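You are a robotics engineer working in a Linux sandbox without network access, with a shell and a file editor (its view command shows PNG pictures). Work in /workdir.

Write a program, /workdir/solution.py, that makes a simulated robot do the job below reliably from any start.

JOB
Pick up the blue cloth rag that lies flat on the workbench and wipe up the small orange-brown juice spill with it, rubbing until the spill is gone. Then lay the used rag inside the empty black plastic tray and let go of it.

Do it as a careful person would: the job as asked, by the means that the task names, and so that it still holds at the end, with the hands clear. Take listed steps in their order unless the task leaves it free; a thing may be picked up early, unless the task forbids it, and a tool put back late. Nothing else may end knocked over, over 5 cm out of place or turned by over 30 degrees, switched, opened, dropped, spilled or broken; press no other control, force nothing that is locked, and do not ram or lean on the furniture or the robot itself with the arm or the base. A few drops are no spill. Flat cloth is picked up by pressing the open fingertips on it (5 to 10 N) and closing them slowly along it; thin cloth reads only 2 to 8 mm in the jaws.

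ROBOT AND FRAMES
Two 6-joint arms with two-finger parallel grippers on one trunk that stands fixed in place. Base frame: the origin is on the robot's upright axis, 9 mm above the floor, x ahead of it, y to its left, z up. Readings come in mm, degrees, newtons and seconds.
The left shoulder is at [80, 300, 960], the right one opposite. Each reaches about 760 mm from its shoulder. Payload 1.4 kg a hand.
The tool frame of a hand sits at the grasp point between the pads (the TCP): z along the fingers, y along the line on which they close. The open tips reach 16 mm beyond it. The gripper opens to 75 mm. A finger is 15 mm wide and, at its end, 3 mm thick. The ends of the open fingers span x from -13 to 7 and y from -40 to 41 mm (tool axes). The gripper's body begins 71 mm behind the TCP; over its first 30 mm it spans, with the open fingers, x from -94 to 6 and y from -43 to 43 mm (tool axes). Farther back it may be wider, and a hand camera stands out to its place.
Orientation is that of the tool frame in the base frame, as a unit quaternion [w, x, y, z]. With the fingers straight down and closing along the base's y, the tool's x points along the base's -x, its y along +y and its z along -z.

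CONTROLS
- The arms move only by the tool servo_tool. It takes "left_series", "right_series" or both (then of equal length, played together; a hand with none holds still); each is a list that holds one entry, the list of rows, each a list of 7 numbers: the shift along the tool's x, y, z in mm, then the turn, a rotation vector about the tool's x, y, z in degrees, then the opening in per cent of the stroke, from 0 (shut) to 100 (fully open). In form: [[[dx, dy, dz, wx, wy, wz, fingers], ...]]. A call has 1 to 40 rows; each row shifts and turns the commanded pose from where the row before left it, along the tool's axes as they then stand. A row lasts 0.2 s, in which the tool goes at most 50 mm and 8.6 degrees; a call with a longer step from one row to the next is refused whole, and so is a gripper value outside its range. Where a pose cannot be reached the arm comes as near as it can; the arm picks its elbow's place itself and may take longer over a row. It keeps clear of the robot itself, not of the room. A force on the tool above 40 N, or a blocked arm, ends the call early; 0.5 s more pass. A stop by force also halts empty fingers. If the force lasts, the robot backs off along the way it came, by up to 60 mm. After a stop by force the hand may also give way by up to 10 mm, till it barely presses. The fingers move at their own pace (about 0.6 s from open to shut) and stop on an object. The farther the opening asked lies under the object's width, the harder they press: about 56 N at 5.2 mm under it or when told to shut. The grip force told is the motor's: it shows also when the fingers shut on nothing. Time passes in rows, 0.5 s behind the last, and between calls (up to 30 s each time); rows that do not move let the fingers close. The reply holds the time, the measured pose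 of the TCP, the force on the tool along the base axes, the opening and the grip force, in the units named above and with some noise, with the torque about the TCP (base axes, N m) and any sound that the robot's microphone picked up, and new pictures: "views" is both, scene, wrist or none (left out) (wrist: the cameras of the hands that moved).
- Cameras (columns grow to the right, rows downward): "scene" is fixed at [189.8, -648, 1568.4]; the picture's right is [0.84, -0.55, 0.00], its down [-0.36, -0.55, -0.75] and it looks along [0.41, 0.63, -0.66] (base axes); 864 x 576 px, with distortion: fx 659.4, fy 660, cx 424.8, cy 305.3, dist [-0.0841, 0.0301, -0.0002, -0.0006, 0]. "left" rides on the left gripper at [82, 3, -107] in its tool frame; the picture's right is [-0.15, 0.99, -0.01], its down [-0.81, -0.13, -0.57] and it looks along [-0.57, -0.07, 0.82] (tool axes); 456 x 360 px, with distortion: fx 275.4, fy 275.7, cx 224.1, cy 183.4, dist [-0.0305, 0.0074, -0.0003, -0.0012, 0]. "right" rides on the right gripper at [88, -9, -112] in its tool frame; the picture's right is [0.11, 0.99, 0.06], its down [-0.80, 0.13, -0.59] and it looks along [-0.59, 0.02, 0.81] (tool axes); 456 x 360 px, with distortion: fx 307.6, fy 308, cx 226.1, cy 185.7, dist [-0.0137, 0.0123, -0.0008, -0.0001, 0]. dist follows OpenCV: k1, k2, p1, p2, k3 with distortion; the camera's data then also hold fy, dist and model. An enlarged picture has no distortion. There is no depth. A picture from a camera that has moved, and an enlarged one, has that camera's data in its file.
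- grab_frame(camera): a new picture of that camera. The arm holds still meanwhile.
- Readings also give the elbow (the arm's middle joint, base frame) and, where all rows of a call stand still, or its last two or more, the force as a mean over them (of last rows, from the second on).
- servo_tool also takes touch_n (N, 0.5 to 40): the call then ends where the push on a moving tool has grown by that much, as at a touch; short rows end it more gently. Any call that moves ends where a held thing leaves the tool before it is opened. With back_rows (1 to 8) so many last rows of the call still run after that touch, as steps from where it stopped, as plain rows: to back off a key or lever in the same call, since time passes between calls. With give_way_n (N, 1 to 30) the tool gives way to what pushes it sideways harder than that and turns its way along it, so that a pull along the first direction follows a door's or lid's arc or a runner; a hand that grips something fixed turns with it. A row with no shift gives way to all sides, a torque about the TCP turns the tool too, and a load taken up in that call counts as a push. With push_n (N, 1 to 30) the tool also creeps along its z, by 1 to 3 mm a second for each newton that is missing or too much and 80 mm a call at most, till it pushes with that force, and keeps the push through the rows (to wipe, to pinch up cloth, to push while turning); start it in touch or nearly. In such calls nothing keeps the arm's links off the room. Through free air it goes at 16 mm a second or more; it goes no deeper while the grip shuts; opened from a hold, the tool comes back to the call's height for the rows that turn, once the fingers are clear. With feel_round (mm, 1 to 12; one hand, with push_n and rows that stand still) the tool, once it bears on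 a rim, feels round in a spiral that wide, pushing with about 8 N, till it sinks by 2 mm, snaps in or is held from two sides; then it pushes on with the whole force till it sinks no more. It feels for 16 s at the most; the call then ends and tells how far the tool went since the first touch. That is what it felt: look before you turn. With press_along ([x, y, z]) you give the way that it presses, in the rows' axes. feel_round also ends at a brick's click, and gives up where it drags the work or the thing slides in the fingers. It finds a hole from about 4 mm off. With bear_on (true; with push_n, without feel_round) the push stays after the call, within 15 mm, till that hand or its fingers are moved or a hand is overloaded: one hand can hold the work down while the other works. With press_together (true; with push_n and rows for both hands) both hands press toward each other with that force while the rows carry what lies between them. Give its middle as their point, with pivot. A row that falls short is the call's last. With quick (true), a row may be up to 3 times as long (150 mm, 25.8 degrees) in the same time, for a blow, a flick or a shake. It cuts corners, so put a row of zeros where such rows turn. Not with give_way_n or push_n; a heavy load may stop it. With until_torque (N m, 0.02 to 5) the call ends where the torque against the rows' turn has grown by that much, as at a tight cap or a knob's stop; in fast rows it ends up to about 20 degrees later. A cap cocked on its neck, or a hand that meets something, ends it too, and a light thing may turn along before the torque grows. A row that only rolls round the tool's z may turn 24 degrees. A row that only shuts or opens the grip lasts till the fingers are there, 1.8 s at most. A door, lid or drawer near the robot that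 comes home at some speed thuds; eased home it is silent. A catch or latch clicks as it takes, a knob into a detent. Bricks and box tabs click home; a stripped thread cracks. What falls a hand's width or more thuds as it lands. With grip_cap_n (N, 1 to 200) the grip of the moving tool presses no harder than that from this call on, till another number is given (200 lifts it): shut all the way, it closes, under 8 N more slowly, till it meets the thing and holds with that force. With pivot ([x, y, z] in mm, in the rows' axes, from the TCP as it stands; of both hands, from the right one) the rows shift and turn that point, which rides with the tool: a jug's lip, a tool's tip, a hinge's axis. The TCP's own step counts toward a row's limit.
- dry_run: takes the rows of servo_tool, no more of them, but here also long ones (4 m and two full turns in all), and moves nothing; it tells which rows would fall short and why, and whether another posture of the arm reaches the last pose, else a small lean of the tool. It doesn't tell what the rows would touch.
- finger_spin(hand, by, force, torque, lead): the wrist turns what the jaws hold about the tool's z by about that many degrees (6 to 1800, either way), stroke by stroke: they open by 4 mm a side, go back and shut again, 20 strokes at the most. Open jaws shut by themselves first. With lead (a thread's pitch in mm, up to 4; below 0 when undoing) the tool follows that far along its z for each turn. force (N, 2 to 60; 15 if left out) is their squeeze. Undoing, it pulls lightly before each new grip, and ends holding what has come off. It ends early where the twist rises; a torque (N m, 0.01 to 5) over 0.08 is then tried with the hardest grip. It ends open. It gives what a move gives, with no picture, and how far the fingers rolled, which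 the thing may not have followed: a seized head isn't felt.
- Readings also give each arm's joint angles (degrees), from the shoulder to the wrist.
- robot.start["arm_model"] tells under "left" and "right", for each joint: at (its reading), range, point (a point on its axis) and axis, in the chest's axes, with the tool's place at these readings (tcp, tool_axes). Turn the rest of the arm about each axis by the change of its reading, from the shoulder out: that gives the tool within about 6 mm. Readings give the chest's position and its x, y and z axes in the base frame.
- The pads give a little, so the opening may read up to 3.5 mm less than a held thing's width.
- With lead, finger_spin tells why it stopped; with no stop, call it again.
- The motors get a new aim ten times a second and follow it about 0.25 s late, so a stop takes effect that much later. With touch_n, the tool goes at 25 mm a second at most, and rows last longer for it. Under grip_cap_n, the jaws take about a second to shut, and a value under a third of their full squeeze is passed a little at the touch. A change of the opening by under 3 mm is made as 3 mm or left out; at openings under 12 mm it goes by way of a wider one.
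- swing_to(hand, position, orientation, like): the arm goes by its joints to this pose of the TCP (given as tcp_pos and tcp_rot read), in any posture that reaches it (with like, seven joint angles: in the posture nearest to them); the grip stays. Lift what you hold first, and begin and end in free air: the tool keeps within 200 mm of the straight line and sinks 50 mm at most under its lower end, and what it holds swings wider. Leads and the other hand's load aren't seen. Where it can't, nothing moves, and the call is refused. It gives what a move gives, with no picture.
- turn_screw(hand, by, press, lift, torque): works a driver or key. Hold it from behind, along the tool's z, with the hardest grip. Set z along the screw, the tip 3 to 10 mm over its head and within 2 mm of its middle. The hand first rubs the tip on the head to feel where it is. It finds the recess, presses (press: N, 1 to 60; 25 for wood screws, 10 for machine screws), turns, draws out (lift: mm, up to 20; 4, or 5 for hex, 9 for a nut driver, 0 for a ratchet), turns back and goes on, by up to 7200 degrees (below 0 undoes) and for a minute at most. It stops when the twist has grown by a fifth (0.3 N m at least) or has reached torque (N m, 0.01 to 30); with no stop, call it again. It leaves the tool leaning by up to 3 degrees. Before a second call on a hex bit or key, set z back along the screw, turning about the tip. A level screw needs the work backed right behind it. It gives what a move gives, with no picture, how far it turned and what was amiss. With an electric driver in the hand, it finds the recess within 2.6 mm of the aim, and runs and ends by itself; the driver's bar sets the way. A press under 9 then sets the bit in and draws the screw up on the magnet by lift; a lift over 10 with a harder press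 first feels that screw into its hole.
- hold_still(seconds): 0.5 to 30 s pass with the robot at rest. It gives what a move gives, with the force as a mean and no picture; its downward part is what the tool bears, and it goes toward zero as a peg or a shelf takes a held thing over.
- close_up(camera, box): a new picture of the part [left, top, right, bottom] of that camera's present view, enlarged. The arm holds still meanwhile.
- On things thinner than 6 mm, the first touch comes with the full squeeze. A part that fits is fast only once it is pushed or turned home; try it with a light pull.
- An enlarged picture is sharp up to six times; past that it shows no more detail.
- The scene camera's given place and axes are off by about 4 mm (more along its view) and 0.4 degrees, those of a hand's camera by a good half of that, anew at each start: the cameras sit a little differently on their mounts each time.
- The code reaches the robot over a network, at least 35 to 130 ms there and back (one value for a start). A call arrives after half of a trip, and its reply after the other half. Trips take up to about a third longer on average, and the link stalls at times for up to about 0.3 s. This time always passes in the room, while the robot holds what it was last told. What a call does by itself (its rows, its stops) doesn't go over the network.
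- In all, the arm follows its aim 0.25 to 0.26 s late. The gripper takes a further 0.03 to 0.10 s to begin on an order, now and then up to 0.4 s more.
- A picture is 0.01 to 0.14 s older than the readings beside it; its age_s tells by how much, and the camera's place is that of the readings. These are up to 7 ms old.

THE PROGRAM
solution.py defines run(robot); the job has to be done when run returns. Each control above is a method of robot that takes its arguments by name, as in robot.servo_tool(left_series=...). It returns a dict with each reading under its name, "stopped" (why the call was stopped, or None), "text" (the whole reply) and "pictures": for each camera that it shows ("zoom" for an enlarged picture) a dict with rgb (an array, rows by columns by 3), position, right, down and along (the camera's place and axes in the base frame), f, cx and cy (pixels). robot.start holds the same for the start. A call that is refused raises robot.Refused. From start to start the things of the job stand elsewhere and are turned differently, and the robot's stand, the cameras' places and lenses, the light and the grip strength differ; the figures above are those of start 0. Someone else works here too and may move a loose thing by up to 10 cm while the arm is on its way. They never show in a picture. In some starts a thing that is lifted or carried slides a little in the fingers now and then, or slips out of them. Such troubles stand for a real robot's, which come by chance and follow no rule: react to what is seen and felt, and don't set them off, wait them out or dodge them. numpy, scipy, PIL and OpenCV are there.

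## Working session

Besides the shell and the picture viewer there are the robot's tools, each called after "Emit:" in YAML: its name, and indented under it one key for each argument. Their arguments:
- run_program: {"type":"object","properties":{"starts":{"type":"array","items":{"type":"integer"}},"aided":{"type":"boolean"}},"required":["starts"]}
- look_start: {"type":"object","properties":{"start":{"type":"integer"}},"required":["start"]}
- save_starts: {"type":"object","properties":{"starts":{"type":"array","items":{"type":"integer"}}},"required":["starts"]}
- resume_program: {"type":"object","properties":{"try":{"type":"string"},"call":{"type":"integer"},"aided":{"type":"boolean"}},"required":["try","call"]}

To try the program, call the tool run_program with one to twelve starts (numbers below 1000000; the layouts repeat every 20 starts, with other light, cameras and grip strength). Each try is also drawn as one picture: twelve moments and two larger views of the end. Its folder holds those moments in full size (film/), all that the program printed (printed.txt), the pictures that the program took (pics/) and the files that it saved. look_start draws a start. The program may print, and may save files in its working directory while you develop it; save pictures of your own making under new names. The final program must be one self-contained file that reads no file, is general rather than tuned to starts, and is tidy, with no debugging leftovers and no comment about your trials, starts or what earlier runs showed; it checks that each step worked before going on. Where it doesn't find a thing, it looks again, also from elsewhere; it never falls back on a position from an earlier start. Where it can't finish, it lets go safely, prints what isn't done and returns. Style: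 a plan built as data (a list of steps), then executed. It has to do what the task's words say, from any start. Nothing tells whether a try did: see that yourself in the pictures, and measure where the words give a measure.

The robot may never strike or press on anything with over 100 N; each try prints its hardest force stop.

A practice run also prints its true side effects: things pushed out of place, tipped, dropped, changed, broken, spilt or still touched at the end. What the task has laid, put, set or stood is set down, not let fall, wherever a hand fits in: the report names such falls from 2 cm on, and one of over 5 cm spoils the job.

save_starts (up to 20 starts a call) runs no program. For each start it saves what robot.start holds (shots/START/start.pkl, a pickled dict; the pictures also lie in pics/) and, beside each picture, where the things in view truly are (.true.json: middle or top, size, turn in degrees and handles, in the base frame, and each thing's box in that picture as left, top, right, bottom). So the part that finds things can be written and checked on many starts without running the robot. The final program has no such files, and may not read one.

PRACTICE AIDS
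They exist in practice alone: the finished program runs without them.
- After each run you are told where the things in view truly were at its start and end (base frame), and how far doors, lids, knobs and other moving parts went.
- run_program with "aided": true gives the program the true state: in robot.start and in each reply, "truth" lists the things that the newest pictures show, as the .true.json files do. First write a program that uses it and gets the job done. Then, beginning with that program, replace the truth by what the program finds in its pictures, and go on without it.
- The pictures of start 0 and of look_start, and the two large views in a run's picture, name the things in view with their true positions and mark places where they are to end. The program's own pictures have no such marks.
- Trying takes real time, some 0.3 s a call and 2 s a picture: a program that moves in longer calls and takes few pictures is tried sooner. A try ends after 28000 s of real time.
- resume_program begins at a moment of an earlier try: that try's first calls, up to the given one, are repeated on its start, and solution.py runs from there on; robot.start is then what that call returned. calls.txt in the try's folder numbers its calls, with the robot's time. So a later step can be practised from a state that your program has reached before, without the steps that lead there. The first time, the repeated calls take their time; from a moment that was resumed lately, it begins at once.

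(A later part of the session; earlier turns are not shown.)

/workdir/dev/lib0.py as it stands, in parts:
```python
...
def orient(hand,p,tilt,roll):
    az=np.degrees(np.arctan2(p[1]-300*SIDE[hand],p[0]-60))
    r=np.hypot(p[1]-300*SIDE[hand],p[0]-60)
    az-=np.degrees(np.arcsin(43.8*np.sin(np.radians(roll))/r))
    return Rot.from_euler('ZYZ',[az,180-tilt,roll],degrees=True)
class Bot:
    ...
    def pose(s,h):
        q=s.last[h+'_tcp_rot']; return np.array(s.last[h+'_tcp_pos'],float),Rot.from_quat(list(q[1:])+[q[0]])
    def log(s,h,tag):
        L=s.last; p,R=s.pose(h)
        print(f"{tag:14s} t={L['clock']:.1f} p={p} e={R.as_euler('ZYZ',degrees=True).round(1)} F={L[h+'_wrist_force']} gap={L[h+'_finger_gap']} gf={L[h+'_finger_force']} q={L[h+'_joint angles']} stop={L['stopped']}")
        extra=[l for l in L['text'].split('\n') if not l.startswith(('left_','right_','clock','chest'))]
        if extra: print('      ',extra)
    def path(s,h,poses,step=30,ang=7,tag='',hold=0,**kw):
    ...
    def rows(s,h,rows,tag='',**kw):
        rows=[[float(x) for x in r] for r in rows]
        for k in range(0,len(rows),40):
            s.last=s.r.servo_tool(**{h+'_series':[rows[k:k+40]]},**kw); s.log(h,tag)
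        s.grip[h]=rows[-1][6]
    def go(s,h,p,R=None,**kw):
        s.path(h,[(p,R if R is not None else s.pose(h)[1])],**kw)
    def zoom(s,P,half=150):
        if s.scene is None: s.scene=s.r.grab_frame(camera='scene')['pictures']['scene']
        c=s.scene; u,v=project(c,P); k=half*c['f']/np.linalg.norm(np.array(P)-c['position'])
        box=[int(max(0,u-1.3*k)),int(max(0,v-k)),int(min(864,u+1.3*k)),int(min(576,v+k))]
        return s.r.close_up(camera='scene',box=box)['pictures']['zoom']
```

Emit:
run_program:
  starts: [13]
  aided: true

```text
start 13: the program ran to its end; ended at 25 s after 12 calls; force stops 0; side effects: bench rag is still touched; bench rag was laid on the spill, not wiped over it; picture: runs/002_start13/film.png
truly, at the start (base frame, mm): shop rag middle [553.0, 259.0, 882.0], its own corners [[495.0, 150.0, 882.0], [632.0, 168.0, 882.0], [608.0, 363.0, 882.0], [471.0, 345.0, 884.0]], 100% lying open; primer tray middle [583.0, -229.0, 896.0], turned -144.0 degrees; glue gun switch middle [758.0, 185.0, 932.0], turned to -25.0 degrees (shut -25.0, open 25.0); glue gun plug middle [786.0, 334.0, 929.0], turned 5.0 degrees; hot glue gun middle [763.0, 121.0, 901.0], turned 5.0 degrees; glue gun cord middle [775.0, 166.0, 923.0]; glue gun trigger middle [792.0, 140.0, 901.0], slid to -0.0 (shut 0.0, open 12.0)
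truly, at the end (base frame, mm): shop rag middle [548.0, 261.0, 943.0], its own corners [[484.0, 253.0, 903.0], [608.0, 232.0, 892.0], [599.0, 277.0, 900.0], [483.0, 289.0, 901.0]], 22% lying open; primer tray middle [583.0, -229.0, 896.0], turned -144.0 degrees; glue gun switch middle [758.0, 185.0, 932.0], turned to -25.0 degrees (shut -25.0, open 25.0); glue gun plug middle [786.0, 334.0, 929.0], turned 5.0 degrees; glue gun cord middle [775.0, 166.0, 923.0]; hot glue gun middle [763.0, 121.0, 901.0], turned 5.0 degrees; glue gun trigger middle [792.0, 140.0, 901.0], slid to -0.0 (shut 0.0, open 12.0)
truly, parts that move: glue gun switch turns from -25 (shut) to 25 (open) degrees: -25 at the start, -25 to -25 on the way, -25 at the end; glue gun trigger slides from 0 (shut) to 12 (open) mm: -0 at the start, -0 to -0 on the way, -0 at the end
.] err [ 0.1  0.8 -6.2]
press          t=10.7 p=[549.6 259.1 896.8] e=[-4.600e+00  1.594e+02  1.000e-01] F=[1.2, 0.8, 5.5] gap=74.9 gf=0.1 q=[4.8, 41.9, 0.0, 66.4, 51.1, 90.1, 0.1] stop=None
       ["left joints allow a turn about the tool's z of: [120.0, -120.0]"]
close          t=22.9 p=[561.2 258.7 895.5] e=[ -4.3 155.7   0.5] F=[-1.0, -0.3, 8.4] gap=6.7 gf=24.7 q=[4.8, 41.0, 0.0, 68.8, 45.8, 90.2, 0.0] stop=None
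       ["left joints allow a turn about the tool's z of: [120.0, -120.0]"]
lift           t=25.3 p=[546.6 259.4 988.4] e=[ -4.3 162.6   0.5] F=[4.0, -0.3, 1.7] gap=6.7 gf=24.7 q=[4.8, 55.1, 0.0, 20.2, 87.3, 90.2, 0.0] stop=None
       ['left hand out of reach, approached as far as the arm can: row 9 (row 9: joint 4 at its end (1 is at the shoulder); short by 13.0 mm and 1.0 degrees)', "left joints allow a turn about the tool's z of: [120.0, -120.0]"]
      target [ 548.  259. 1042.] err [ -1.4   0.4 -53.6]
[{'name': 'shop rag', 'centre': [549.0, 261.0, 945.0], 'corners': [[491.0, 293.0, 942.0], [491.0, 242.0, 952.0], [610.0, 226.0, 925.0], [605.0, 283.0, 954.0]], 'top_z': 990.0, 'own_corners': [[486.0, 259.0, 907.0], [609.0, 227.0, 896.0], [602.0, 273.0, 903.0], [486.0, 289.0, 903.0]], 'lies_open': 0.22}, {'name': 'primer tray', 'centre': [583.0, -229.0, 896.0], 'size': [200.0, 150.0, 35.0], 'yaw': -144.0, 'tilt': 0, 'foot_top_z': [879.0, 914.0]}, {'name': 'glue gun switch', 'centre': [758.0, 185.0, 932.0], 'handles': [[756.0, 185.0, 935.0]], 'moves': 'turns', 'axis': [-0.08, 1.0, 0.0], 'pivot': [762.0, 185.0, 923.0], 'now': -25.0, 'shut_open': [-25.0, 25.0]}, {'name': 'glue gun plug', 'centre': [786.0, 334.0, 929.0], 'size': [27.0, 30.0, 49.0], 'yaw': 5.0, 'tilt': 0, 'foot_top_z': [905.0, 954.0]}, {'name': 'glue gun cord', 'centre': [775.0, 166.0, 923.0], 'corners': [[788.0, 306.0, 941.0], [759.0, 39.0, 899.0], [759.0, 39.0, 899.0], [788.0, 306.0, 941.0]], 'top_z': 945.0}, {'name': 'hot glue gun', 'centre': [763.0, 121.0, 901.0], 'size': [232.0, 44.0, 172.0], 'yaw': 5.0, 'tilt': 90, 'foot_top_z': [879.0, 923.0], 'handles': [[757.0, 99.0, 901.0]]}, {'name': 'glue gun trigger', 'centre': [792.0, 140.0, 901.0], 'moves': 'slides', 'axis': [-1.0, -0.08, 0.0], 'now': -0.0, 'shut_open':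 [0.0, 12.0]}]
{'position': array([1180.1,  -95. , 1540.7]), 'right': array([0.117 , 0.9931, 0.    ]), 'down': array([ 0.6072, -0.0716, -0.7913]), 'along': array([-0.7859,  0.0926, -0.6114]), 'f': 1718.8, 'cx': -120.8, 'cy': 185.1, 'age_s': 0.04, 'rgb': (576, 864, 3)}
```

```bash
cd /workdir; cut -c1-260 runs/002_start13/printed.txt; ls runs/002_start13 runs/002_start13/pics; cat runs/002_start13/calls.txt | cut -c1-200
```

```text
[{'name': 'shop rag', 'centre': [553.0, 259.0, 882.0], 'corners': [[608.0, 363.0, 882.0], [471.0, 345.0, 884.0], [495.0, 150.0, 882.0], [632.0, 168.0, 882.0]], 'top_z': 884.0, 'own_corners': [[495.0, 150.0, 882.0], [632.0, 168.0, 882.0], [608.0, 363.0, 882.0],
up             t=1.2 p=[395.9 301.9 970.9] e=[-156.7  179.1 -156.9] F=[-2.2, 0.1, -3.0] gap=74.9 gf=0.1 q=[-0.5, 24.9, 0.0, 76.3, 79.6, 89.6, -0.3] stop=None
       ["left joints allow a turn about the tool's z of: [120.0, -120.0]"]
      target [397.2 301.2 975.7] err [-1.3  0.7 -4.8]
still          t=2.3 p=[396.1 301.6 971. ] e=[-146.2  179.2 -146.4] F=[-0.3, -0.4, -1.2] gap=74.9 gf=0.1 q=[-0.4, 24.9, 0.0, 76.3, 79.5, 89.6, -0.3] stop=None
       ["left joints allow a turn about the tool's z of: [120.0, -120.0]"]
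still          t=3.5 p=[396.1 301.6 971. ] e=[-146.2  179.2 -146.4] F=[-0.4, 0.4, -1.7] gap=74.9 gf=0.0 q=[-0.4, 24.9, 0.0, 76.3, 79.5, 89.6, -0.3] stop=None
       ["left joints allow a turn about the tool's z of: [120.0, -120.0]"]
over           t=5.5 p=[547.9 258.9 983.3] e=[ -5.6 159.1  -0.8] F=[3.5, -0.1, 2.0] gap=74.9 gf=0.0 q=[4.7, 44.2, 0.0, 42.5, 72.5, 89.7, 0.1] stop=None
       ["left joints allow a turn about the tool's z of: [120.0, -120.0]"]
      target [548. 259. 972.] err [-0.1 -0.1 11.3]
near           t=7.0 p=[548.1 259.8 915.8] e=[ -4.4 160.5   0.3] F=[10.3, -1.8, 3.3] gap=74.9 gf=0.1 q=[4.8, 42.7, 0.0, 60.4, 57.5, 90.1, 0.1] stop=None
       ["left joints allow a turn about the tool's z of: [120.0, -120.0]"]
      target [548. 259. 922.] err [ 0.1  0.8 -6.2]
press          t=10.7 p=[549.6 259.1 896.8] e=[-4.600e+00  1.594e+02  1.000e-01] F=[1.2, 0.8, 5.5] gap=74.9 gf=0.1 q=[4.8, 41.9, 0.0, 66.4, 51.1, 90.1, 0.1] stop=None
       ["left joints allow a turn about the tool's z of: [120.0, -120.0]"]
close          t=22.9 p=[561.2 258.7 895.5] e=[ -4.3 155.7   0.5] F=[-1.0, -0.3, 8.4] gap=6.7 gf=24.7 q=[4.8, 41.0, 0.0, 68.8, 45.8, 90.2, 0.0] stop=None
       ["left joints allow a turn about the tool's z of: [120.0, -120.0]"]
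lift           t=25.3 p=[546.6 259.4 988.4] e=[ -4.3 162.6   0.5] F=[4.0, -0.3, 1.7] gap=6.7 gf=24.7 q=[4.8, 55.1, 0.0, 20.2, 87.3, 90.2, 0.0] stop=None
       ['left hand out of reach, approached as far as the arm can: row 9 (row 9: joint 4 at its end (1 is at the shoulder); short by 13.0 mm and 1.0 degrees)', "left joints allow a turn about the tool's z of: [120.0, -120.0]"]
      target [ 548.  259. 1042.] err [ -1.4   0.4 -53.6]
[{'name': 'shop rag', 'centre': [549.0, 261.0, 945.0], 'corners': [[491.0, 293.0, 942.0], [491.0, 242.0, 952.0], [610.0, 226.0, 925.0], [605.0, 283.0, 954.0]], 'top_z': 990.0, 'own_corners': [[486.0, 259.0, 907.0], [609.0, 227.0, 896.0], [602.0, 273.0, 903.0],
{'position': array([1180.1,  -95. , 1540.7]), 'right': array([0.117 , 0.9931, 0.    ]), 'down': array([ 0.6072, -0.0716, -0.7913]), 'along': array([-0.7859,  0.0926, -0.6114]), 'f': 1718.8, 'cx': -120.8, 'cy': 185.1, 'age_s': 0.04, 'rgb': (576, 864, 3)}
runs/002_start13:
calls.txt
film
film.png
pics
printed.txt
solution.py

runs/002_start13/pics:
000_left.json
000_left.png
000_right.json
000_right.png
000_scene.json
000_scene.png
004_left.json
004_left.png
004_scene.json
004_scene.png
006_zoom.json
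006_zoom.png
007_left.json
007_left.png
009_zoom.json
009_zoom.png
010_left.json
010_left.png
012_zoom.json
012_zoom.png
013_left.json
013_left.png
013_scene.json
013_scene.png
014_zoom.json
014_zoom.png
1 1.2 s servo_tool
2 2.3 s servo_tool
3 3.5 s servo_tool
4 5.5 s servo_tool
5 7.0 s servo_tool
6 7.1 s close_up
7 10.7 s servo_tool
8 10.7 s close_up
9 22.9 s servo_tool
10 23.0 s close_up
11 25.3 s servo_tool
12 25.4 s close_up
```

View /workdir/runs/002_start13/film.png

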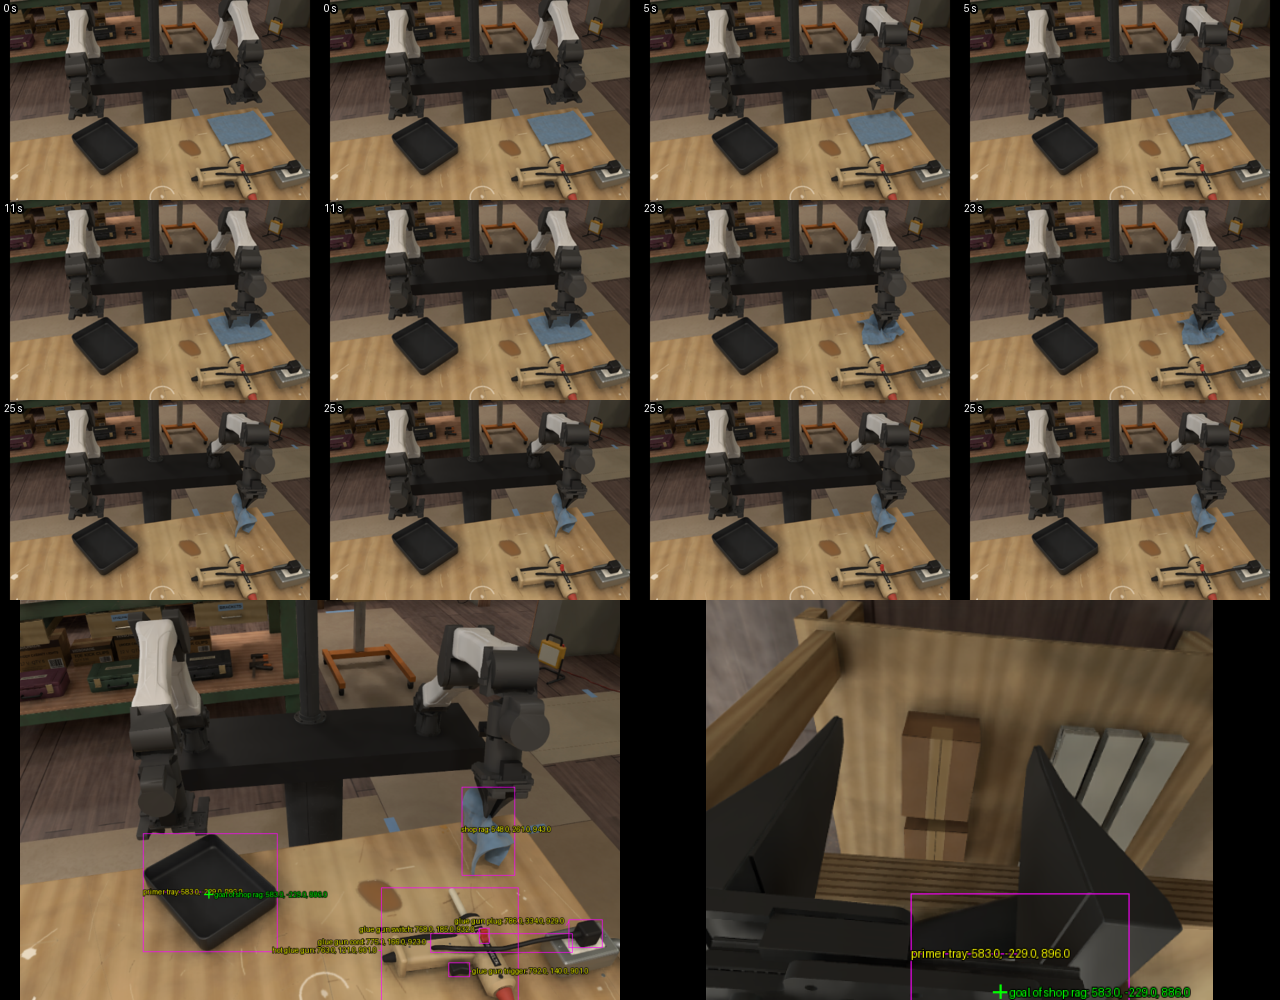

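```bash
cd /workdir && cat > dev/mont.py <<'EOF'
import sys,cv2,numpy as np,os
out=sys.argv[1]; cols=int(sys.argv[2]); W=int(sys.argv[3]); fs=sys.argv[4:]; H=W*2//3
ims=[]
for f in fs:
    im=cv2.imread(f); k=min(W/im.shape[1],H/im.shape[0]); im=cv2.resize(im,None,fx=k,fy=k,interpolation=cv2.INTER_AREA)
    c=np.zeros((H,W,3),np.uint8); im=im[:H,:W]; c[:im.shape[0],:im.shape[1]]=im
    parts=f.split('/'); lab=(parts[-3]+' ' if len(parts)>2 else '')+parts[-1][:-4]
    cv2.putText(c,lab,(4,14),0,.45,(0,255,255),1); ims.append(c)
while len(ims)%cols: ims.append(np.zeros((H,W,3),np.uint8))
cv2.imwrite(out,np.vstack([np.hstack(ims[k:k+cols]) for k in range(0,len(ims),cols)]))
EOF
P=runs/002_start13/pics; python3 dev/mont.py dev/m.png 3 520 $P/006_zoom.png $P/009_zoom.png $P/012_zoom.png $P/014_zoom.png $P/004_left.png $P/007_left.png $P/010_left.png $P/013_left.png
```

```text
(no output)
```

View /workdir/dev/m.png

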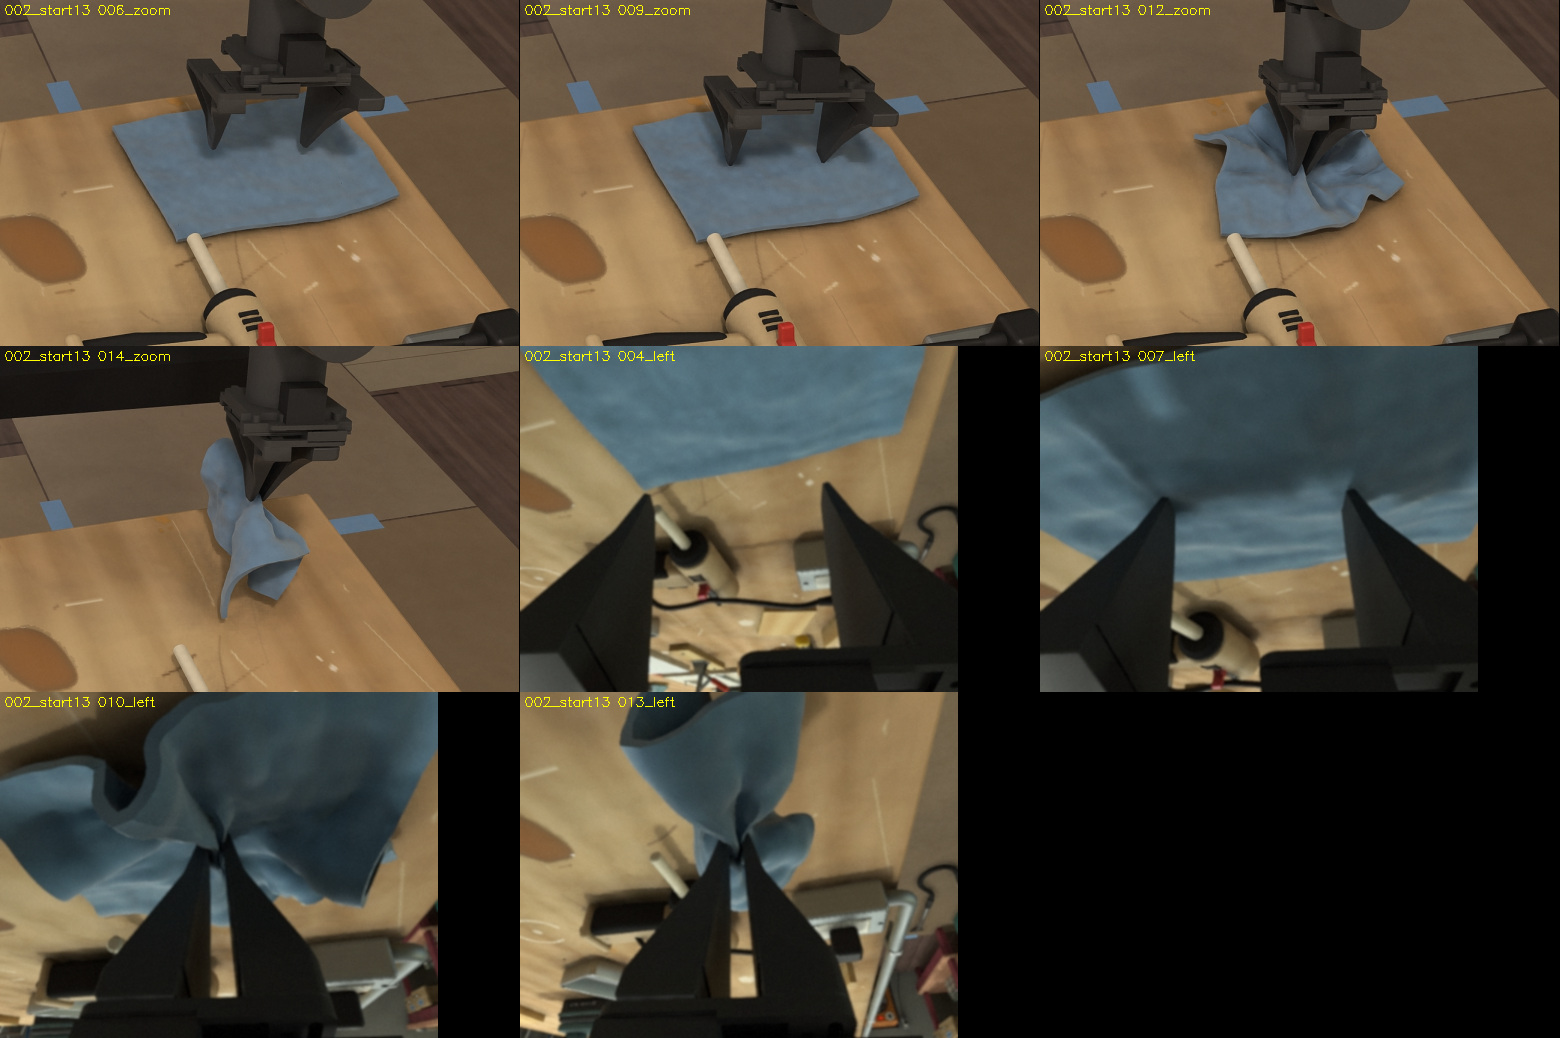

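```bash
cd /workdir && sed -i "s/'clock','chest'))/'clock','chest','left joints','right joints'))/" dev/lib0.py && sed -i "1a np.set_printoptions(suppress=True)" dev/lib0.py && cat dev/lib0.py > solution.py; cat >> solution.py <<'EOF'
def run(robot):
    b=Bot(robot); h='left'
    z=879; sp=np.array([612,60,z])
    p,R=b.pose(h)
    q=np.array([555,259,z+150])
    b.go(h,q,orient(h,q,35,0),tag='up',step=15)
    b.go(h,q,orient(h,q,35,0),tag='up2',step=15)
    q=sp+[-40,20,140]
    R=orient(h,q,42,70)
    b.go(h,q,R,tag='over',step=20)
    b.go(h,q,R,tag='over2',step=20)
    b.zoom(sp+[0,0,70])
    q=sp+[0,0,35]; R=orient(h,q,38,70)
    b.go(h,q,R,tag='down',step=10)
    b.zoom(sp+[0,0,30])
    dn=list(map(float,R.inv().apply([0,0,-1])))
    b.rows(h,[[0]*7]*10,'press',push_n=4,press_along=dn,views='wrist')
    b.zoom(sp+[0,0,30])
    p,R=b.pose(h)
    for d in ([25,0,0],[-50,0,0],[50,0,0],[-50,0,0]):
        b.go(h,b.pose(h)[0]+d,tag='rub',step=8,push_n=4,press_along=dn)
        b.zoom(sp+[0,0,30])
    q=sp+[-50,0,160]
    b.go(h,q,orient(h,q,42,70),tag='lift',step=15)
    q=sp+[-60,130,160]
    b.go(h,q,orient(h,q,42,70),tag='away',step=25,views='wrist')
    b.zoom(sp,80)
EOF
```

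```text
(no output)
```

Emit:
resume_program:
  try: "002_start13"
  call: 9
  aided: true

```text
start 13: the program ran to its end; ended at 48 s after 21 calls; force stops 0; side effects: bench rag is still touched; picture: runs/003_start13/film.png
truly, at the start (base frame, mm): shop rag middle [553.0, 259.0, 882.0], its own corners [[495.0, 150.0, 882.0], [632.0, 168.0, 882.0], [608.0, 363.0, 882.0], [471.0, 345.0, 884.0]], 100% lying open; primer tray middle [583.0, -229.0, 896.0], turned -144.0 degrees; glue gun switch middle [758.0, 185.0, 932.0], turned to -25.0 degrees (shut -25.0, open 25.0); glue gun plug middle [786.0, 334.0, 929.0], turned 5.0 degrees; hot glue gun middle [763.0, 121.0, 901.0], turned 5.0 degrees; glue gun cord middle [775.0, 166.0, 923.0]; glue gun trigger middle [792.0, 140.0, 901.0], slid to -0.0 (shut 0.0, open 12.0)
truly, at the end (base frame, mm): shop rag middle [557.0, 183.0, 1000.0], its own corners [[522.0, 202.0, 950.0], [544.0, 150.0, 938.0], [575.0, 139.0, 958.0], [574.0, 255.0, 967.0]], 27% lying open; primer tray middle [583.0, -229.0, 896.0], turned -144.0 degrees; glue gun switch middle [758.0, 185.0, 932.0], turned to -25.0 degrees (shut -25.0, open 25.0); glue gun cord middle [775.0, 166.0, 923.0]; hot glue gun middle [763.0, 121.0, 901.0], turned 5.0 degrees; glue gun trigger middle [792.0, 140.0, 901.0], slid to -0.0 (shut 0.0, open 12.0); glue gun plug middle [786.0, 334.0, 929.0], turned 5.0 degrees
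truly, parts that move: glue gun switch turns from -25 (shut) to 25 (open) degrees: -25 at the start, -25 to -25 on the way, -25 at the end; glue gun trigger slides from 0 (shut) to 12 (open) mm: -0 at the start, -0 to -0 on the way, -0 at the end
up             t=25.4 p=[554.2 261.  990.3] e=[ -3.7 150.3   1. ] F=[7.3, -1.2, 0.6] gap=6.7 gf=24.9 q=[4.7, 33.5, 0.0, 60.9, 55.8, 90.4, -0.2] stop=None
      target [ 555.  259. 1029.] err [ -0.8   2.  -38.7]
up2            t=26.6 p=[ 553.4  259.2 1027.7] e=[ -4.6 145.2   0. ] F=[10.0, -0.3, 4.1] gap=6.7 gf=24.6 q=[4.7, 29.2, 0.0, 60.8, 55.1, 90.0, 0.0] stop=None
      target [ 555.  259. 1029.] err [-1.6  0.2 -1.3]
over           t=29.7 p=[ 568.8   81.6 1030.1] e=[-26.6 137.   69.8] F=[-3.6, 2.8, -0.9] gap=6.7 gf=24.4 q=[27.7, 29.3, 0.0, 68.6, 39.2, 90.6, -69.1] stop=None
      target [ 572.   80. 1019.] err [-3.2  1.6 11.1]
over2          t=30.5 p=[ 571.3   78.4 1021.4] e=[-28.1 137.8  69.8] F=[2.3, -1.9, 0.4] gap=6.7 gf=24.5 q=[27.6, 30.5, 0.0, 68.2, 39.1, 89.7, -70.1] stop=None
      target [ 572.   80. 1019.] err [-0.7 -1.6  2.4]
down           t=33.6 p=[612.5  57.4 916.6] e=[-27.8 141.7  70.3] F=[-5.7, 2.7, -1.1] gap=6.7 gf=24.0 q=[27.6, 47.1, 0.0, 62.4, 32.1, 89.9, -70.5] stop=None
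      target [612.  60. 914.] err [ 0.5 -2.6  2.6]
press          t=36.2 p=[619.9  54.  903. ] e=[-27.9 139.3  70.4] F=[-1.8, 0.5, 2.4] gap=6.7 gf=23.9 q=[27.6, 48.0, 0.0, 65.3, 26.1, 89.9, -70.6] stop=None
rub            t=37.7 p=[645.7  50.7 898.1] e=[-27.3 138.2  71.1] F=[-11.4, 4.1, 2.2] gap=6.7 gf=23.8 q=[26.7, 54.3, 0.0, 55.5, 28.3, 89.6, -71.5] stop=None
      target [644.9  54.  903. ] err [ 0.8 -3.3 -4.9]
rub            t=39.7 p=[616.9  51.7 895.5] e=[-26.2 134.   72.7] F=[8.5, -3.6, 3.9] gap=6.7 gf=23.4 q=[28.3, 44.6, 0.0, 76.6, 12.8, 91.5, -71.2] stop=None
      target [595.7  50.7 898.1] err [21.2  1.  -2.6]
rub            t=41.7 p=[657.   45.4 893.8] e=[-26.4 134.1  72.6] F=[-8.0, 3.8, 4.9] gap=6.7 gf=23.2 q=[26.9, 54.8, 0.0, 58.5, 20.8, 90.3, -72.1] stop=None
      target [666.9  51.7 895.5] err [-9.9 -6.3 -1.7]
rub            t=43.8 p=[624.5  48.3 893.5] e=[-26.2 131.3  73.1] F=[10.0, -4.2, 4.2] gap=6.5 gf=23.3 q=[28.3, 45.5, 0.0, 77.5, 8.4, 91.6, -71.7] stop=None
      target [607.   45.4 893.8] err [17.5  2.9 -0.3]
lift           t=46.6 p=[556.1  61.7 987.9] e=[-31.9 148.8  67. ] F=[5.7, -2.9, -0.7] gap=6.7 gf=24.0 q=[29.6, 39.8, 0.0, 55.0, 54.2, 88.8, -69.0] stop=None
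      target [ 562.   60. 1039.] err [ -5.9   1.7 -51.1]
away           t=48.4 p=[ 549.4  186.2 1040.6] e=[-18.7 139.2  68.9] F=[6.7, -2.3, 2.4] gap=6.5 gf=23.3 q=[17.6, 18.4, 0.0, 80.3, 40.5, 89.2, -69.8] stop=None
      target [ 552.  190. 1039.] err [-2.6 -3.8  1.6]
```

```bash
cd /workdir; P=runs/003_start13/pics; ls $P/*.png; python3 dev/mont.py dev/m.png 3 520 $(ls $P/*.png | tail -10)
```

```text
runs/003_start13/pics/012_left.png
runs/003_start13/pics/019_scene.png
runs/003_start13/pics/020_zoom.png
runs/003_start13/pics/022_zoom.png
runs/003_start13/pics/023_left.png
runs/003_start13/pics/025_zoom.png
runs/003_start13/pics/027_zoom.png
runs/003_start13/pics/029_zoom.png
runs/003_start13/pics/032_zoom.png
runs/003_start13/pics/034_zoom.png
runs/003_start13/pics/036_left.png
runs/003_start13/pics/038_zoom.png
```

View /workdir/dev/m.png

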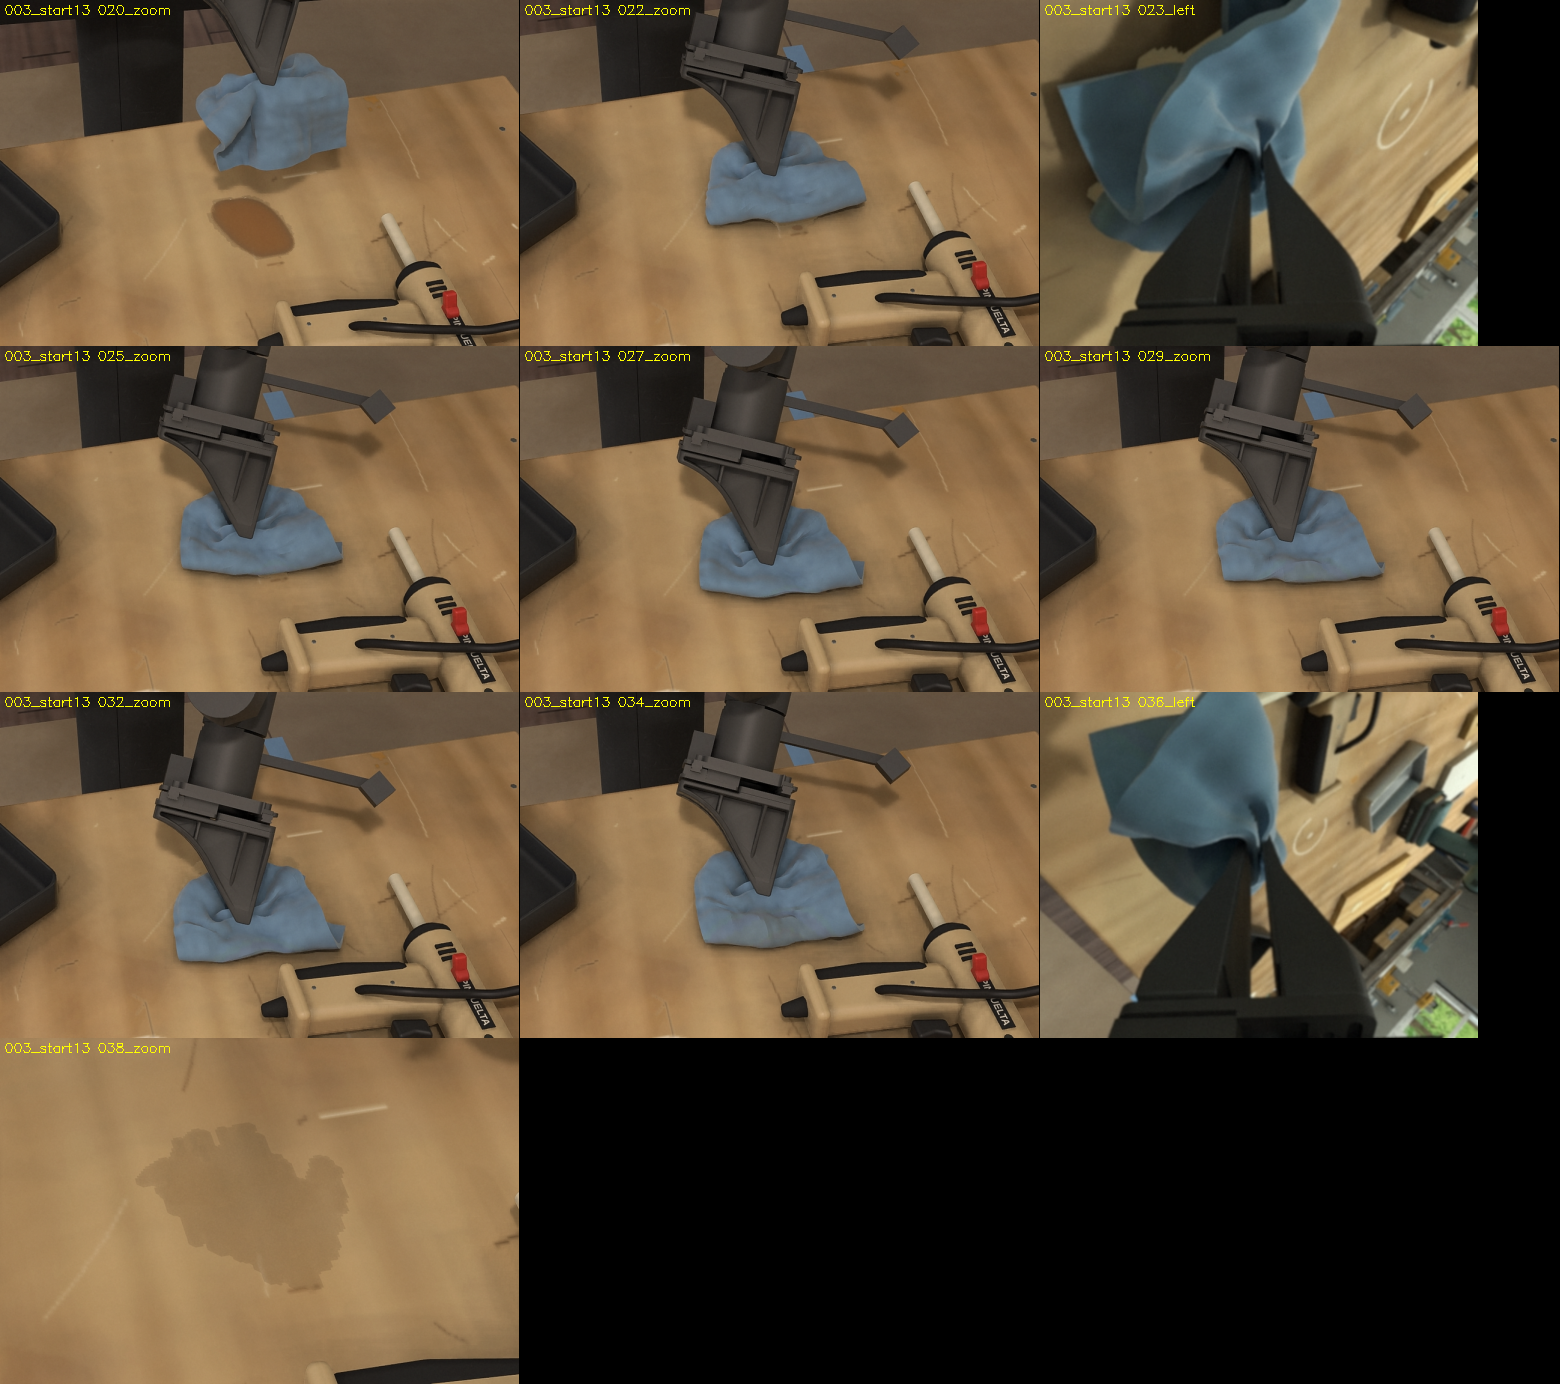

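```bash
cd /workdir && cat dev/lib0.py > solution.py; cat >> solution.py <<'EOF'
def run(robot):
    b=Bot(robot); h='left'
    z=879; sp=np.array([612,60,z])
    b.zoom(sp,80)
    b.last=robot.hold_still(seconds=10)
    b.zoom(sp,80)
    q=sp+[-40,20,140]
    R=orient(h,q,42,70)
    b.go(h,q,R,tag='over',step=30)
    q=sp+[0,0,10]; R=orient(h,q,38,70)
    b.go(h,q,R,tag='down',step=15)
    b.go(h,b.pose(h)[0]+[-8,4,-22],tag='press',step=8,hold=2)
    p,R=b.pose(h)
    pts=[]
    for k in range(2):
      for y in (-25,-8,8,25):
        pts+=[(p+[-45,y,0],R),(p+[35,y,0],R)]
    pts.append((p,R))
    b.path(h,pts,tag='rub',step=20)
    b.zoom(sp+[0,0,30])
    q=sp+[-50,0,180]
    b.go(h,q,orient(h,q,46,70),tag='lift',step=25)
    q=sp+[-60,130,160]
    b.go(h,q,orient(h,q,42,70),tag='away',step=35)
    b.zoom(sp,80)
    b.last=robot.hold_still(seconds=20)
    b.zoom(sp,80)
EOF
```

```text
(no output)
```

Emit:
resume_program:
  try: "003_start13"
  call: 21
  aided: true

```text
start 13: the program ran to its end; ended at 94 s after 15 calls; force stops 0; side effects: bench rag is still touched; picture: runs/004_start13/film.png
truly, at the start (base frame, mm): shop rag middle [553.0, 259.0, 882.0], its own corners [[495.0, 150.0, 882.0], [632.0, 168.0, 882.0], [608.0, 363.0, 882.0], [471.0, 345.0, 884.0]], 100% lying open; primer tray middle [583.0, -229.0, 896.0], turned -144.0 degrees; glue gun switch middle [758.0, 185.0, 932.0], turned to -25.0 degrees (shut -25.0, open 25.0); glue gun plug middle [786.0, 334.0, 929.0], turned 5.0 degrees; hot glue gun middle [763.0, 121.0, 901.0], turned 5.0 degrees; glue gun cord middle [775.0, 166.0, 923.0]; glue gun trigger middle [792.0, 140.0, 901.0], slid to -0.0 (shut 0.0, open 12.0)
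truly, at the end (base frame, mm): shop rag middle [559.0, 184.0, 1000.0], its own corners [[526.0, 202.0, 950.0], [542.0, 154.0, 939.0], [579.0, 138.0, 961.0], [569.0, 251.0, 965.0]], 28% lying open; primer tray middle [583.0, -229.0, 896.0], turned -144.0 degrees; glue gun switch middle [758.0, 185.0, 932.0], turned to -25.0 degrees (shut -25.0, open 25.0); glue gun cord middle [775.0, 166.0, 923.0]; hot glue gun middle [763.0, 121.0, 901.0], turned 5.0 degrees; glue gun trigger middle [792.0, 140.0, 901.0], slid to -0.0 (shut 0.0, open 12.0); glue gun plug middle [786.0, 334.0, 929.0], turned 5.0 degrees
truly, parts that move: glue gun switch turns from -25 (shut) to 25 (open) degrees: -25 at the start, -25 to -25 on the way, -25 at the end; glue gun trigger slides from 0 (shut) to 12 (open) mm: -0 at the start, -0 to -0 on the way, -0 at the end
over           t=50.1 p=[577.4  82.6 991.8] e=[-27.6 141.7  69.8] F=[6.8, -3.1, 0.7] gap=6.7 gf=24.4 q=[26.9, 34.7, 0.0, 66.1, 40.9, 89.5, -70.4] stop=None
      target [ 572.   80. 1019.] err [  5.4   2.6 -27.2]
down           t=52.2 p=[610.3  62.8 907.3] e=[-27.8 140.4  69.7] F=[-9.2, 5.0, 0.7] gap=6.7 gf=24.1 q=[27.2, 45.4, 0.0, 68.3, 26.9, 89.6, -70.1] stop=None
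      target [612.  60. 889.] err [-1.7  2.8 18.3]
press          t=53.8 p=[614.   61.3 899.2] e=[-27.  137.2  70.5] F=[3.9, -1.3, 4.2] gap=6.7 gf=24.2 q=[27.3, 44.6, 0.0, 73.5, 19.1, 90.2, -70.2] stop=None
      target [602.3  66.8 885.3] err [11.7 -5.5 13.9]
rub            t=62.4 p=[583.5  40.  898.8] e=[-25.9 138.2  71.4] F=[-7.8, 5.0, 1.6] gap=6.7 gf=23.9 q=[31.4, 41.4, 0.0, 78.6, 18.2, 93.6, -67.4] stop=None
rub            t=69.5 p=[622.9  67.6 898.3] e=[-25.2 136.7  72.2] F=[7.1, -1.6, 3.8] gap=6.7 gf=23.9 q=[26.6, 45.7, 0.0, 72.1, 18.9, 91.0, -71.2] stop=None
      target [614.   61.3 899.2] err [ 8.9  6.3 -0.9]
lift           t=71.7 p=[ 558.1   58.3 1029.8] e=[-31.8 139.9  67.5] F=[-6.3, 3.8, -5.2] gap=6.7 gf=24.3 q=[29.7, 32.2, 0.0, 62.1, 45.7, 88.7, -69.1] stop=None
      target [ 562.   60. 1059.] err [ -3.9  -1.7 -29.2]
away           t=73.0 p=[ 550.7  186.8 1040.9] e=[-18.6 138.5  69.4] F=[1.8, 0.4, 0.4] gap=6.7 gf=24.3 q=[17.4, 18.2, 0.0, 81.0, 39.3, 89.2, -70.3] stop=None
      target [ 552.  190. 1039.] err [-1.3 -3.2  1.9]
```

```bash
cd /workdir; P=$(ls -d runs/* | tail -1)/pics; ls $P/*.png; python3 dev/mont.py dev/m.png 3 520 $(ls $P/*zoom.png | tail -5)
```

```text
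runs/004_start13/pics/029_zoom.png
runs/004_start13/pics/030_scene.png
runs/004_start13/pics/031_zoom.png
runs/004_start13/pics/034_zoom.png
runs/004_start13/pics/043_zoom.png
runs/004_start13/pics/046_zoom.png
runs/004_start13/pics/049_zoom.png
```

View /workdir/dev/m.png

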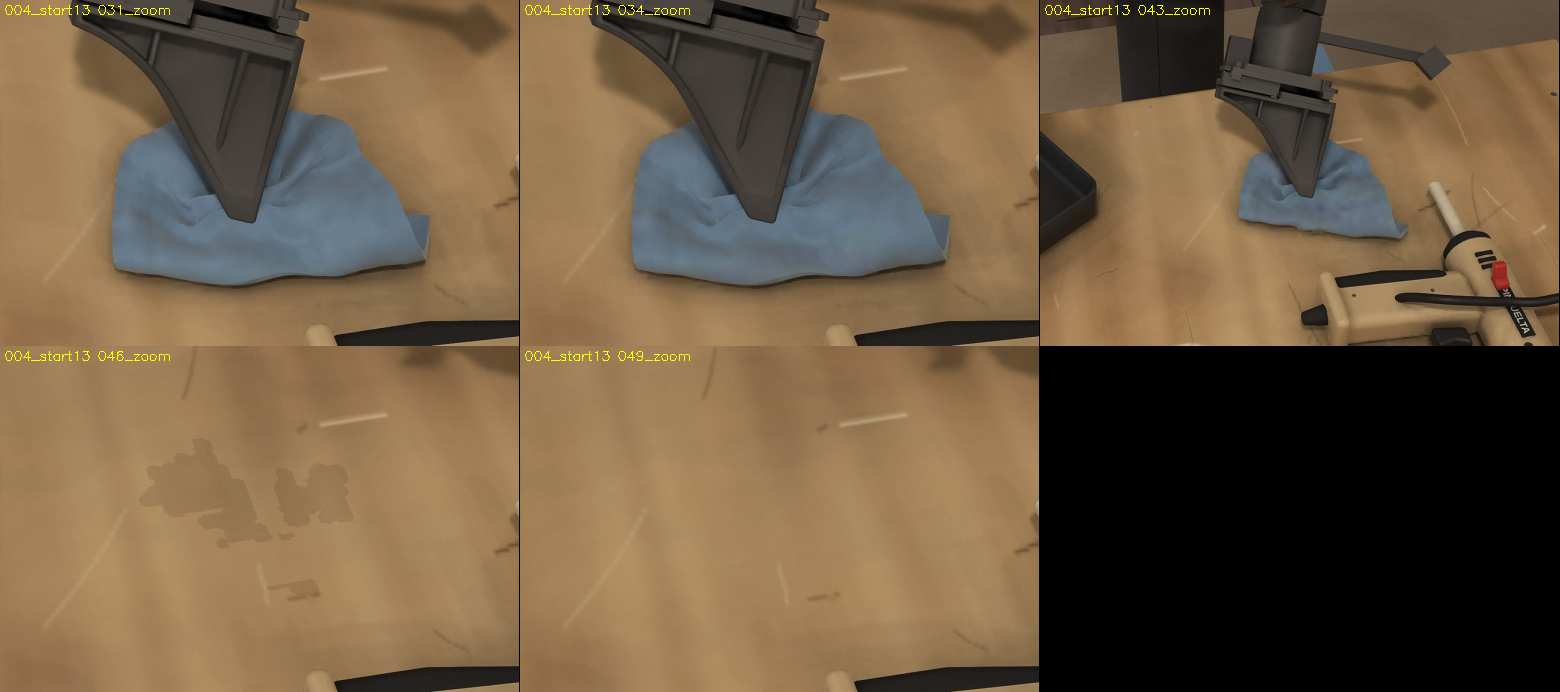

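Emit:
save_starts:
  starts: [20,21,22,23,24,25,26,27,28,29,30,31,32,33,34,35,36,37,38,39]

```text
shots/20: start.pkl, pics/000_scene.true.json, pics/000_right.true.json, pics/000_left.true.json
shots/21: start.pkl, pics/000_scene.true.json, pics/000_right.true.json, pics/000_left.true.json
shots/22: start.pkl, pics/000_scene.true.json, pics/000_right.true.json, pics/000_left.true.json
shots/23: start.pkl, pics/000_scene.true.json, pics/000_right.true.json, pics/000_left.true.json
shots/24: start.pkl, pics/000_scene.true.json, pics/000_right.true.json, pics/000_left.true.json
shots/25: start.pkl, pics/000_scene.true.json, pics/000_right.true.json, pics/000_left.true.json
shots/26: start.pkl, pics/000_scene.true.json, pics/000_right.true.json, pics/000_left.true.json
shots/27: start.pkl, pics/000_scene.true.json, pics/000_right.true.json, pics/000_left.true.json
shots/28: start.pkl, pics/000_scene.true.json, pics/000_right.true.json, pics/000_left.true.json
shots/29: start.pkl, pics/000_scene.true.json, pics/000_right.true.json, pics/000_left.true.json
shots/30: start.pkl, pics/000_scene.true.json, pics/000_right.true.json, pics/000_left.true.json
shots/31: start.pkl, pics/000_scene.true.json, pics/000_right.true.json, pics/000_left.true.json
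shots/32: start.pkl, pics/000_scene.true.json, pics/000_right.true.json, pics/000_left.true.json
shots/33: start.pkl, pics/000_scene.true.json, pics/000_right.true.json, pics/000_left.true.json
shots/34: start.pkl, pics/000_scene.true.json, pics/000_right.true.json, pics/000_left.true.json
shots/35: start.pkl, pics/000_scene.true.json, pics/000_right.true.json, pics/000_left.true.json
shots/36: start.pkl, pics/000_scene.true.json, pics/000_right.true.json, pics/000_left.true.json
shots/37: start.pkl, pics/000_scene.true.json, pics/000_right.true.json, pics/000_left.true.json
shots/38: start.pkl, pics/000_scene.true.json, pics/000_right.true.json, pics/000_left.true.json
shots/39: start.pkl, pics/000_scene.true.json, pics/000_right.true.json, pics/000_left.true.json
```

Emit:
save_starts:
  starts: [40,41,42,43,44,45,46,47,48,49,50,51,52,53,54,55,56,57,58,59]

```text
shots/40: start.pkl, pics/000_scene.true.json, pics/000_right.true.json, pics/000_left.true.json
shots/41: start.pkl, pics/000_scene.true.json, pics/000_right.true.json, pics/000_left.true.json
shots/42: start.pkl, pics/000_scene.true.json, pics/000_right.true.json, pics/000_left.true.json
shots/43: start.pkl, pics/000_scene.true.json, pics/000_right.true.json, pics/000_left.true.json
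shots/44: start.pkl, pics/000_scene.true.json, pics/000_right.true.json, pics/000_left.true.json
shots/45: start.pkl, pics/000_scene.true.json, pics/000_right.true.json, pics/000_left.true.json
shots/46: start.pkl, pics/000_scene.true.json, pics/000_right.true.json, pics/000_left.true.json
shots/47: start.pkl, pics/000_scene.true.json, pics/000_right.true.json, pics/000_left.true.json
shots/48: start.pkl, pics/000_scene.true.json, pics/000_right.true.json, pics/000_left.true.json
shots/49: start.pkl, pics/000_scene.true.json, pics/000_right.true.json, pics/000_left.true.json
shots/50: start.pkl, pics/000_scene.true.json, pics/000_right.true.json, pics/000_left.true.json
shots/51: start.pkl, pics/000_scene.true.json, pics/000_right.true.json, pics/000_left.true.json
shots/52: start.pkl, pics/000_scene.true.json, pics/000_right.true.json, pics/000_left.true.json
shots/53: start.pkl, pics/000_scene.true.json, pics/000_right.true.json, pics/000_left.true.json
shots/54: start.pkl, pics/000_scene.true.json, pics/000_right.true.json, pics/000_left.true.json
shots/55: start.pkl, pics/000_scene.true.json, pics/000_right.true.json, pics/000_left.true.json
shots/56: start.pkl, pics/000_scene.true.json, pics/000_right.true.json, pics/000_left.true.json
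shots/57: start.pkl, pics/000_scene.true.json, pics/000_right.true.json, pics/000_left.true.json
shots/58: start.pkl, pics/000_scene.true.json, pics/000_right.true.json, pics/000_left.true.json
shots/59: start.pkl, pics/000_scene.true.json, pics/000_right.true.json, pics/000_left.true.json
```

Emit:
save_starts:
  starts: [60,61,62,63,64,65,66,67,68,69,70,71,72,73,74,75,76,77,78,79]

```text
shots/60: start.pkl, pics/000_scene.true.json, pics/000_right.true.json, pics/000_left.true.json
shots/61: start.pkl, pics/000_scene.true.json, pics/000_right.true.json, pics/000_left.true.json
shots/62: start.pkl, pics/000_scene.true.json, pics/000_right.true.json, pics/000_left.true.json
shots/63: start.pkl, pics/000_scene.true.json, pics/000_right.true.json, pics/000_left.true.json
shots/64: start.pkl, pics/000_scene.true.json, pics/000_right.true.json, pics/000_left.true.json
shots/65: start.pkl, pics/000_scene.true.json, pics/000_right.true.json, pics/000_left.true.json
shots/66: start.pkl, pics/000_scene.true.json, pics/000_right.true.json, pics/000_left.true.json
shots/67: start.pkl, pics/000_scene.true.json, pics/000_right.true.json, pics/000_left.true.json
shots/68: start.pkl, pics/000_scene.true.json, pics/000_right.true.json, pics/000_left.true.json
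shots/69: start.pkl, pics/000_scene.true.json, pics/000_right.true.json, pics/000_left.true.json
shots/70: start.pkl, pics/000_scene.true.json, pics/000_right.true.json, pics/000_left.true.json
shots/71: start.pkl, pics/000_scene.true.json, pics/000_right.true.json, pics/000_left.true.json
shots/72: start.pkl, pics/000_scene.true.json, pics/000_right.true.json, pics/000_left.true.json
shots/73: start.pkl, pics/000_scene.true.json, pics/000_right.true.json, pics/000_left.true.json
shots/74: start.pkl, pics/000_scene.true.json, pics/000_right.true.json, pics/000_left.true.json
shots/75: start.pkl, pics/000_scene.true.json, pics/000_right.true.json, pics/000_left.true.json
shots/76: start.pkl, pics/000_scene.true.json, pics/000_right.true.json, pics/000_left.true.json
shots/77: start.pkl, pics/000_scene.true.json, pics/000_right.true.json, pics/000_left.true.json
shots/78: start.pkl, pics/000_scene.true.json, pics/000_right.true.json, pics/000_left.true.json
shots/79: start.pkl, pics/000_scene.true.json, pics/000_right.true.json, pics/000_left.true.json
```

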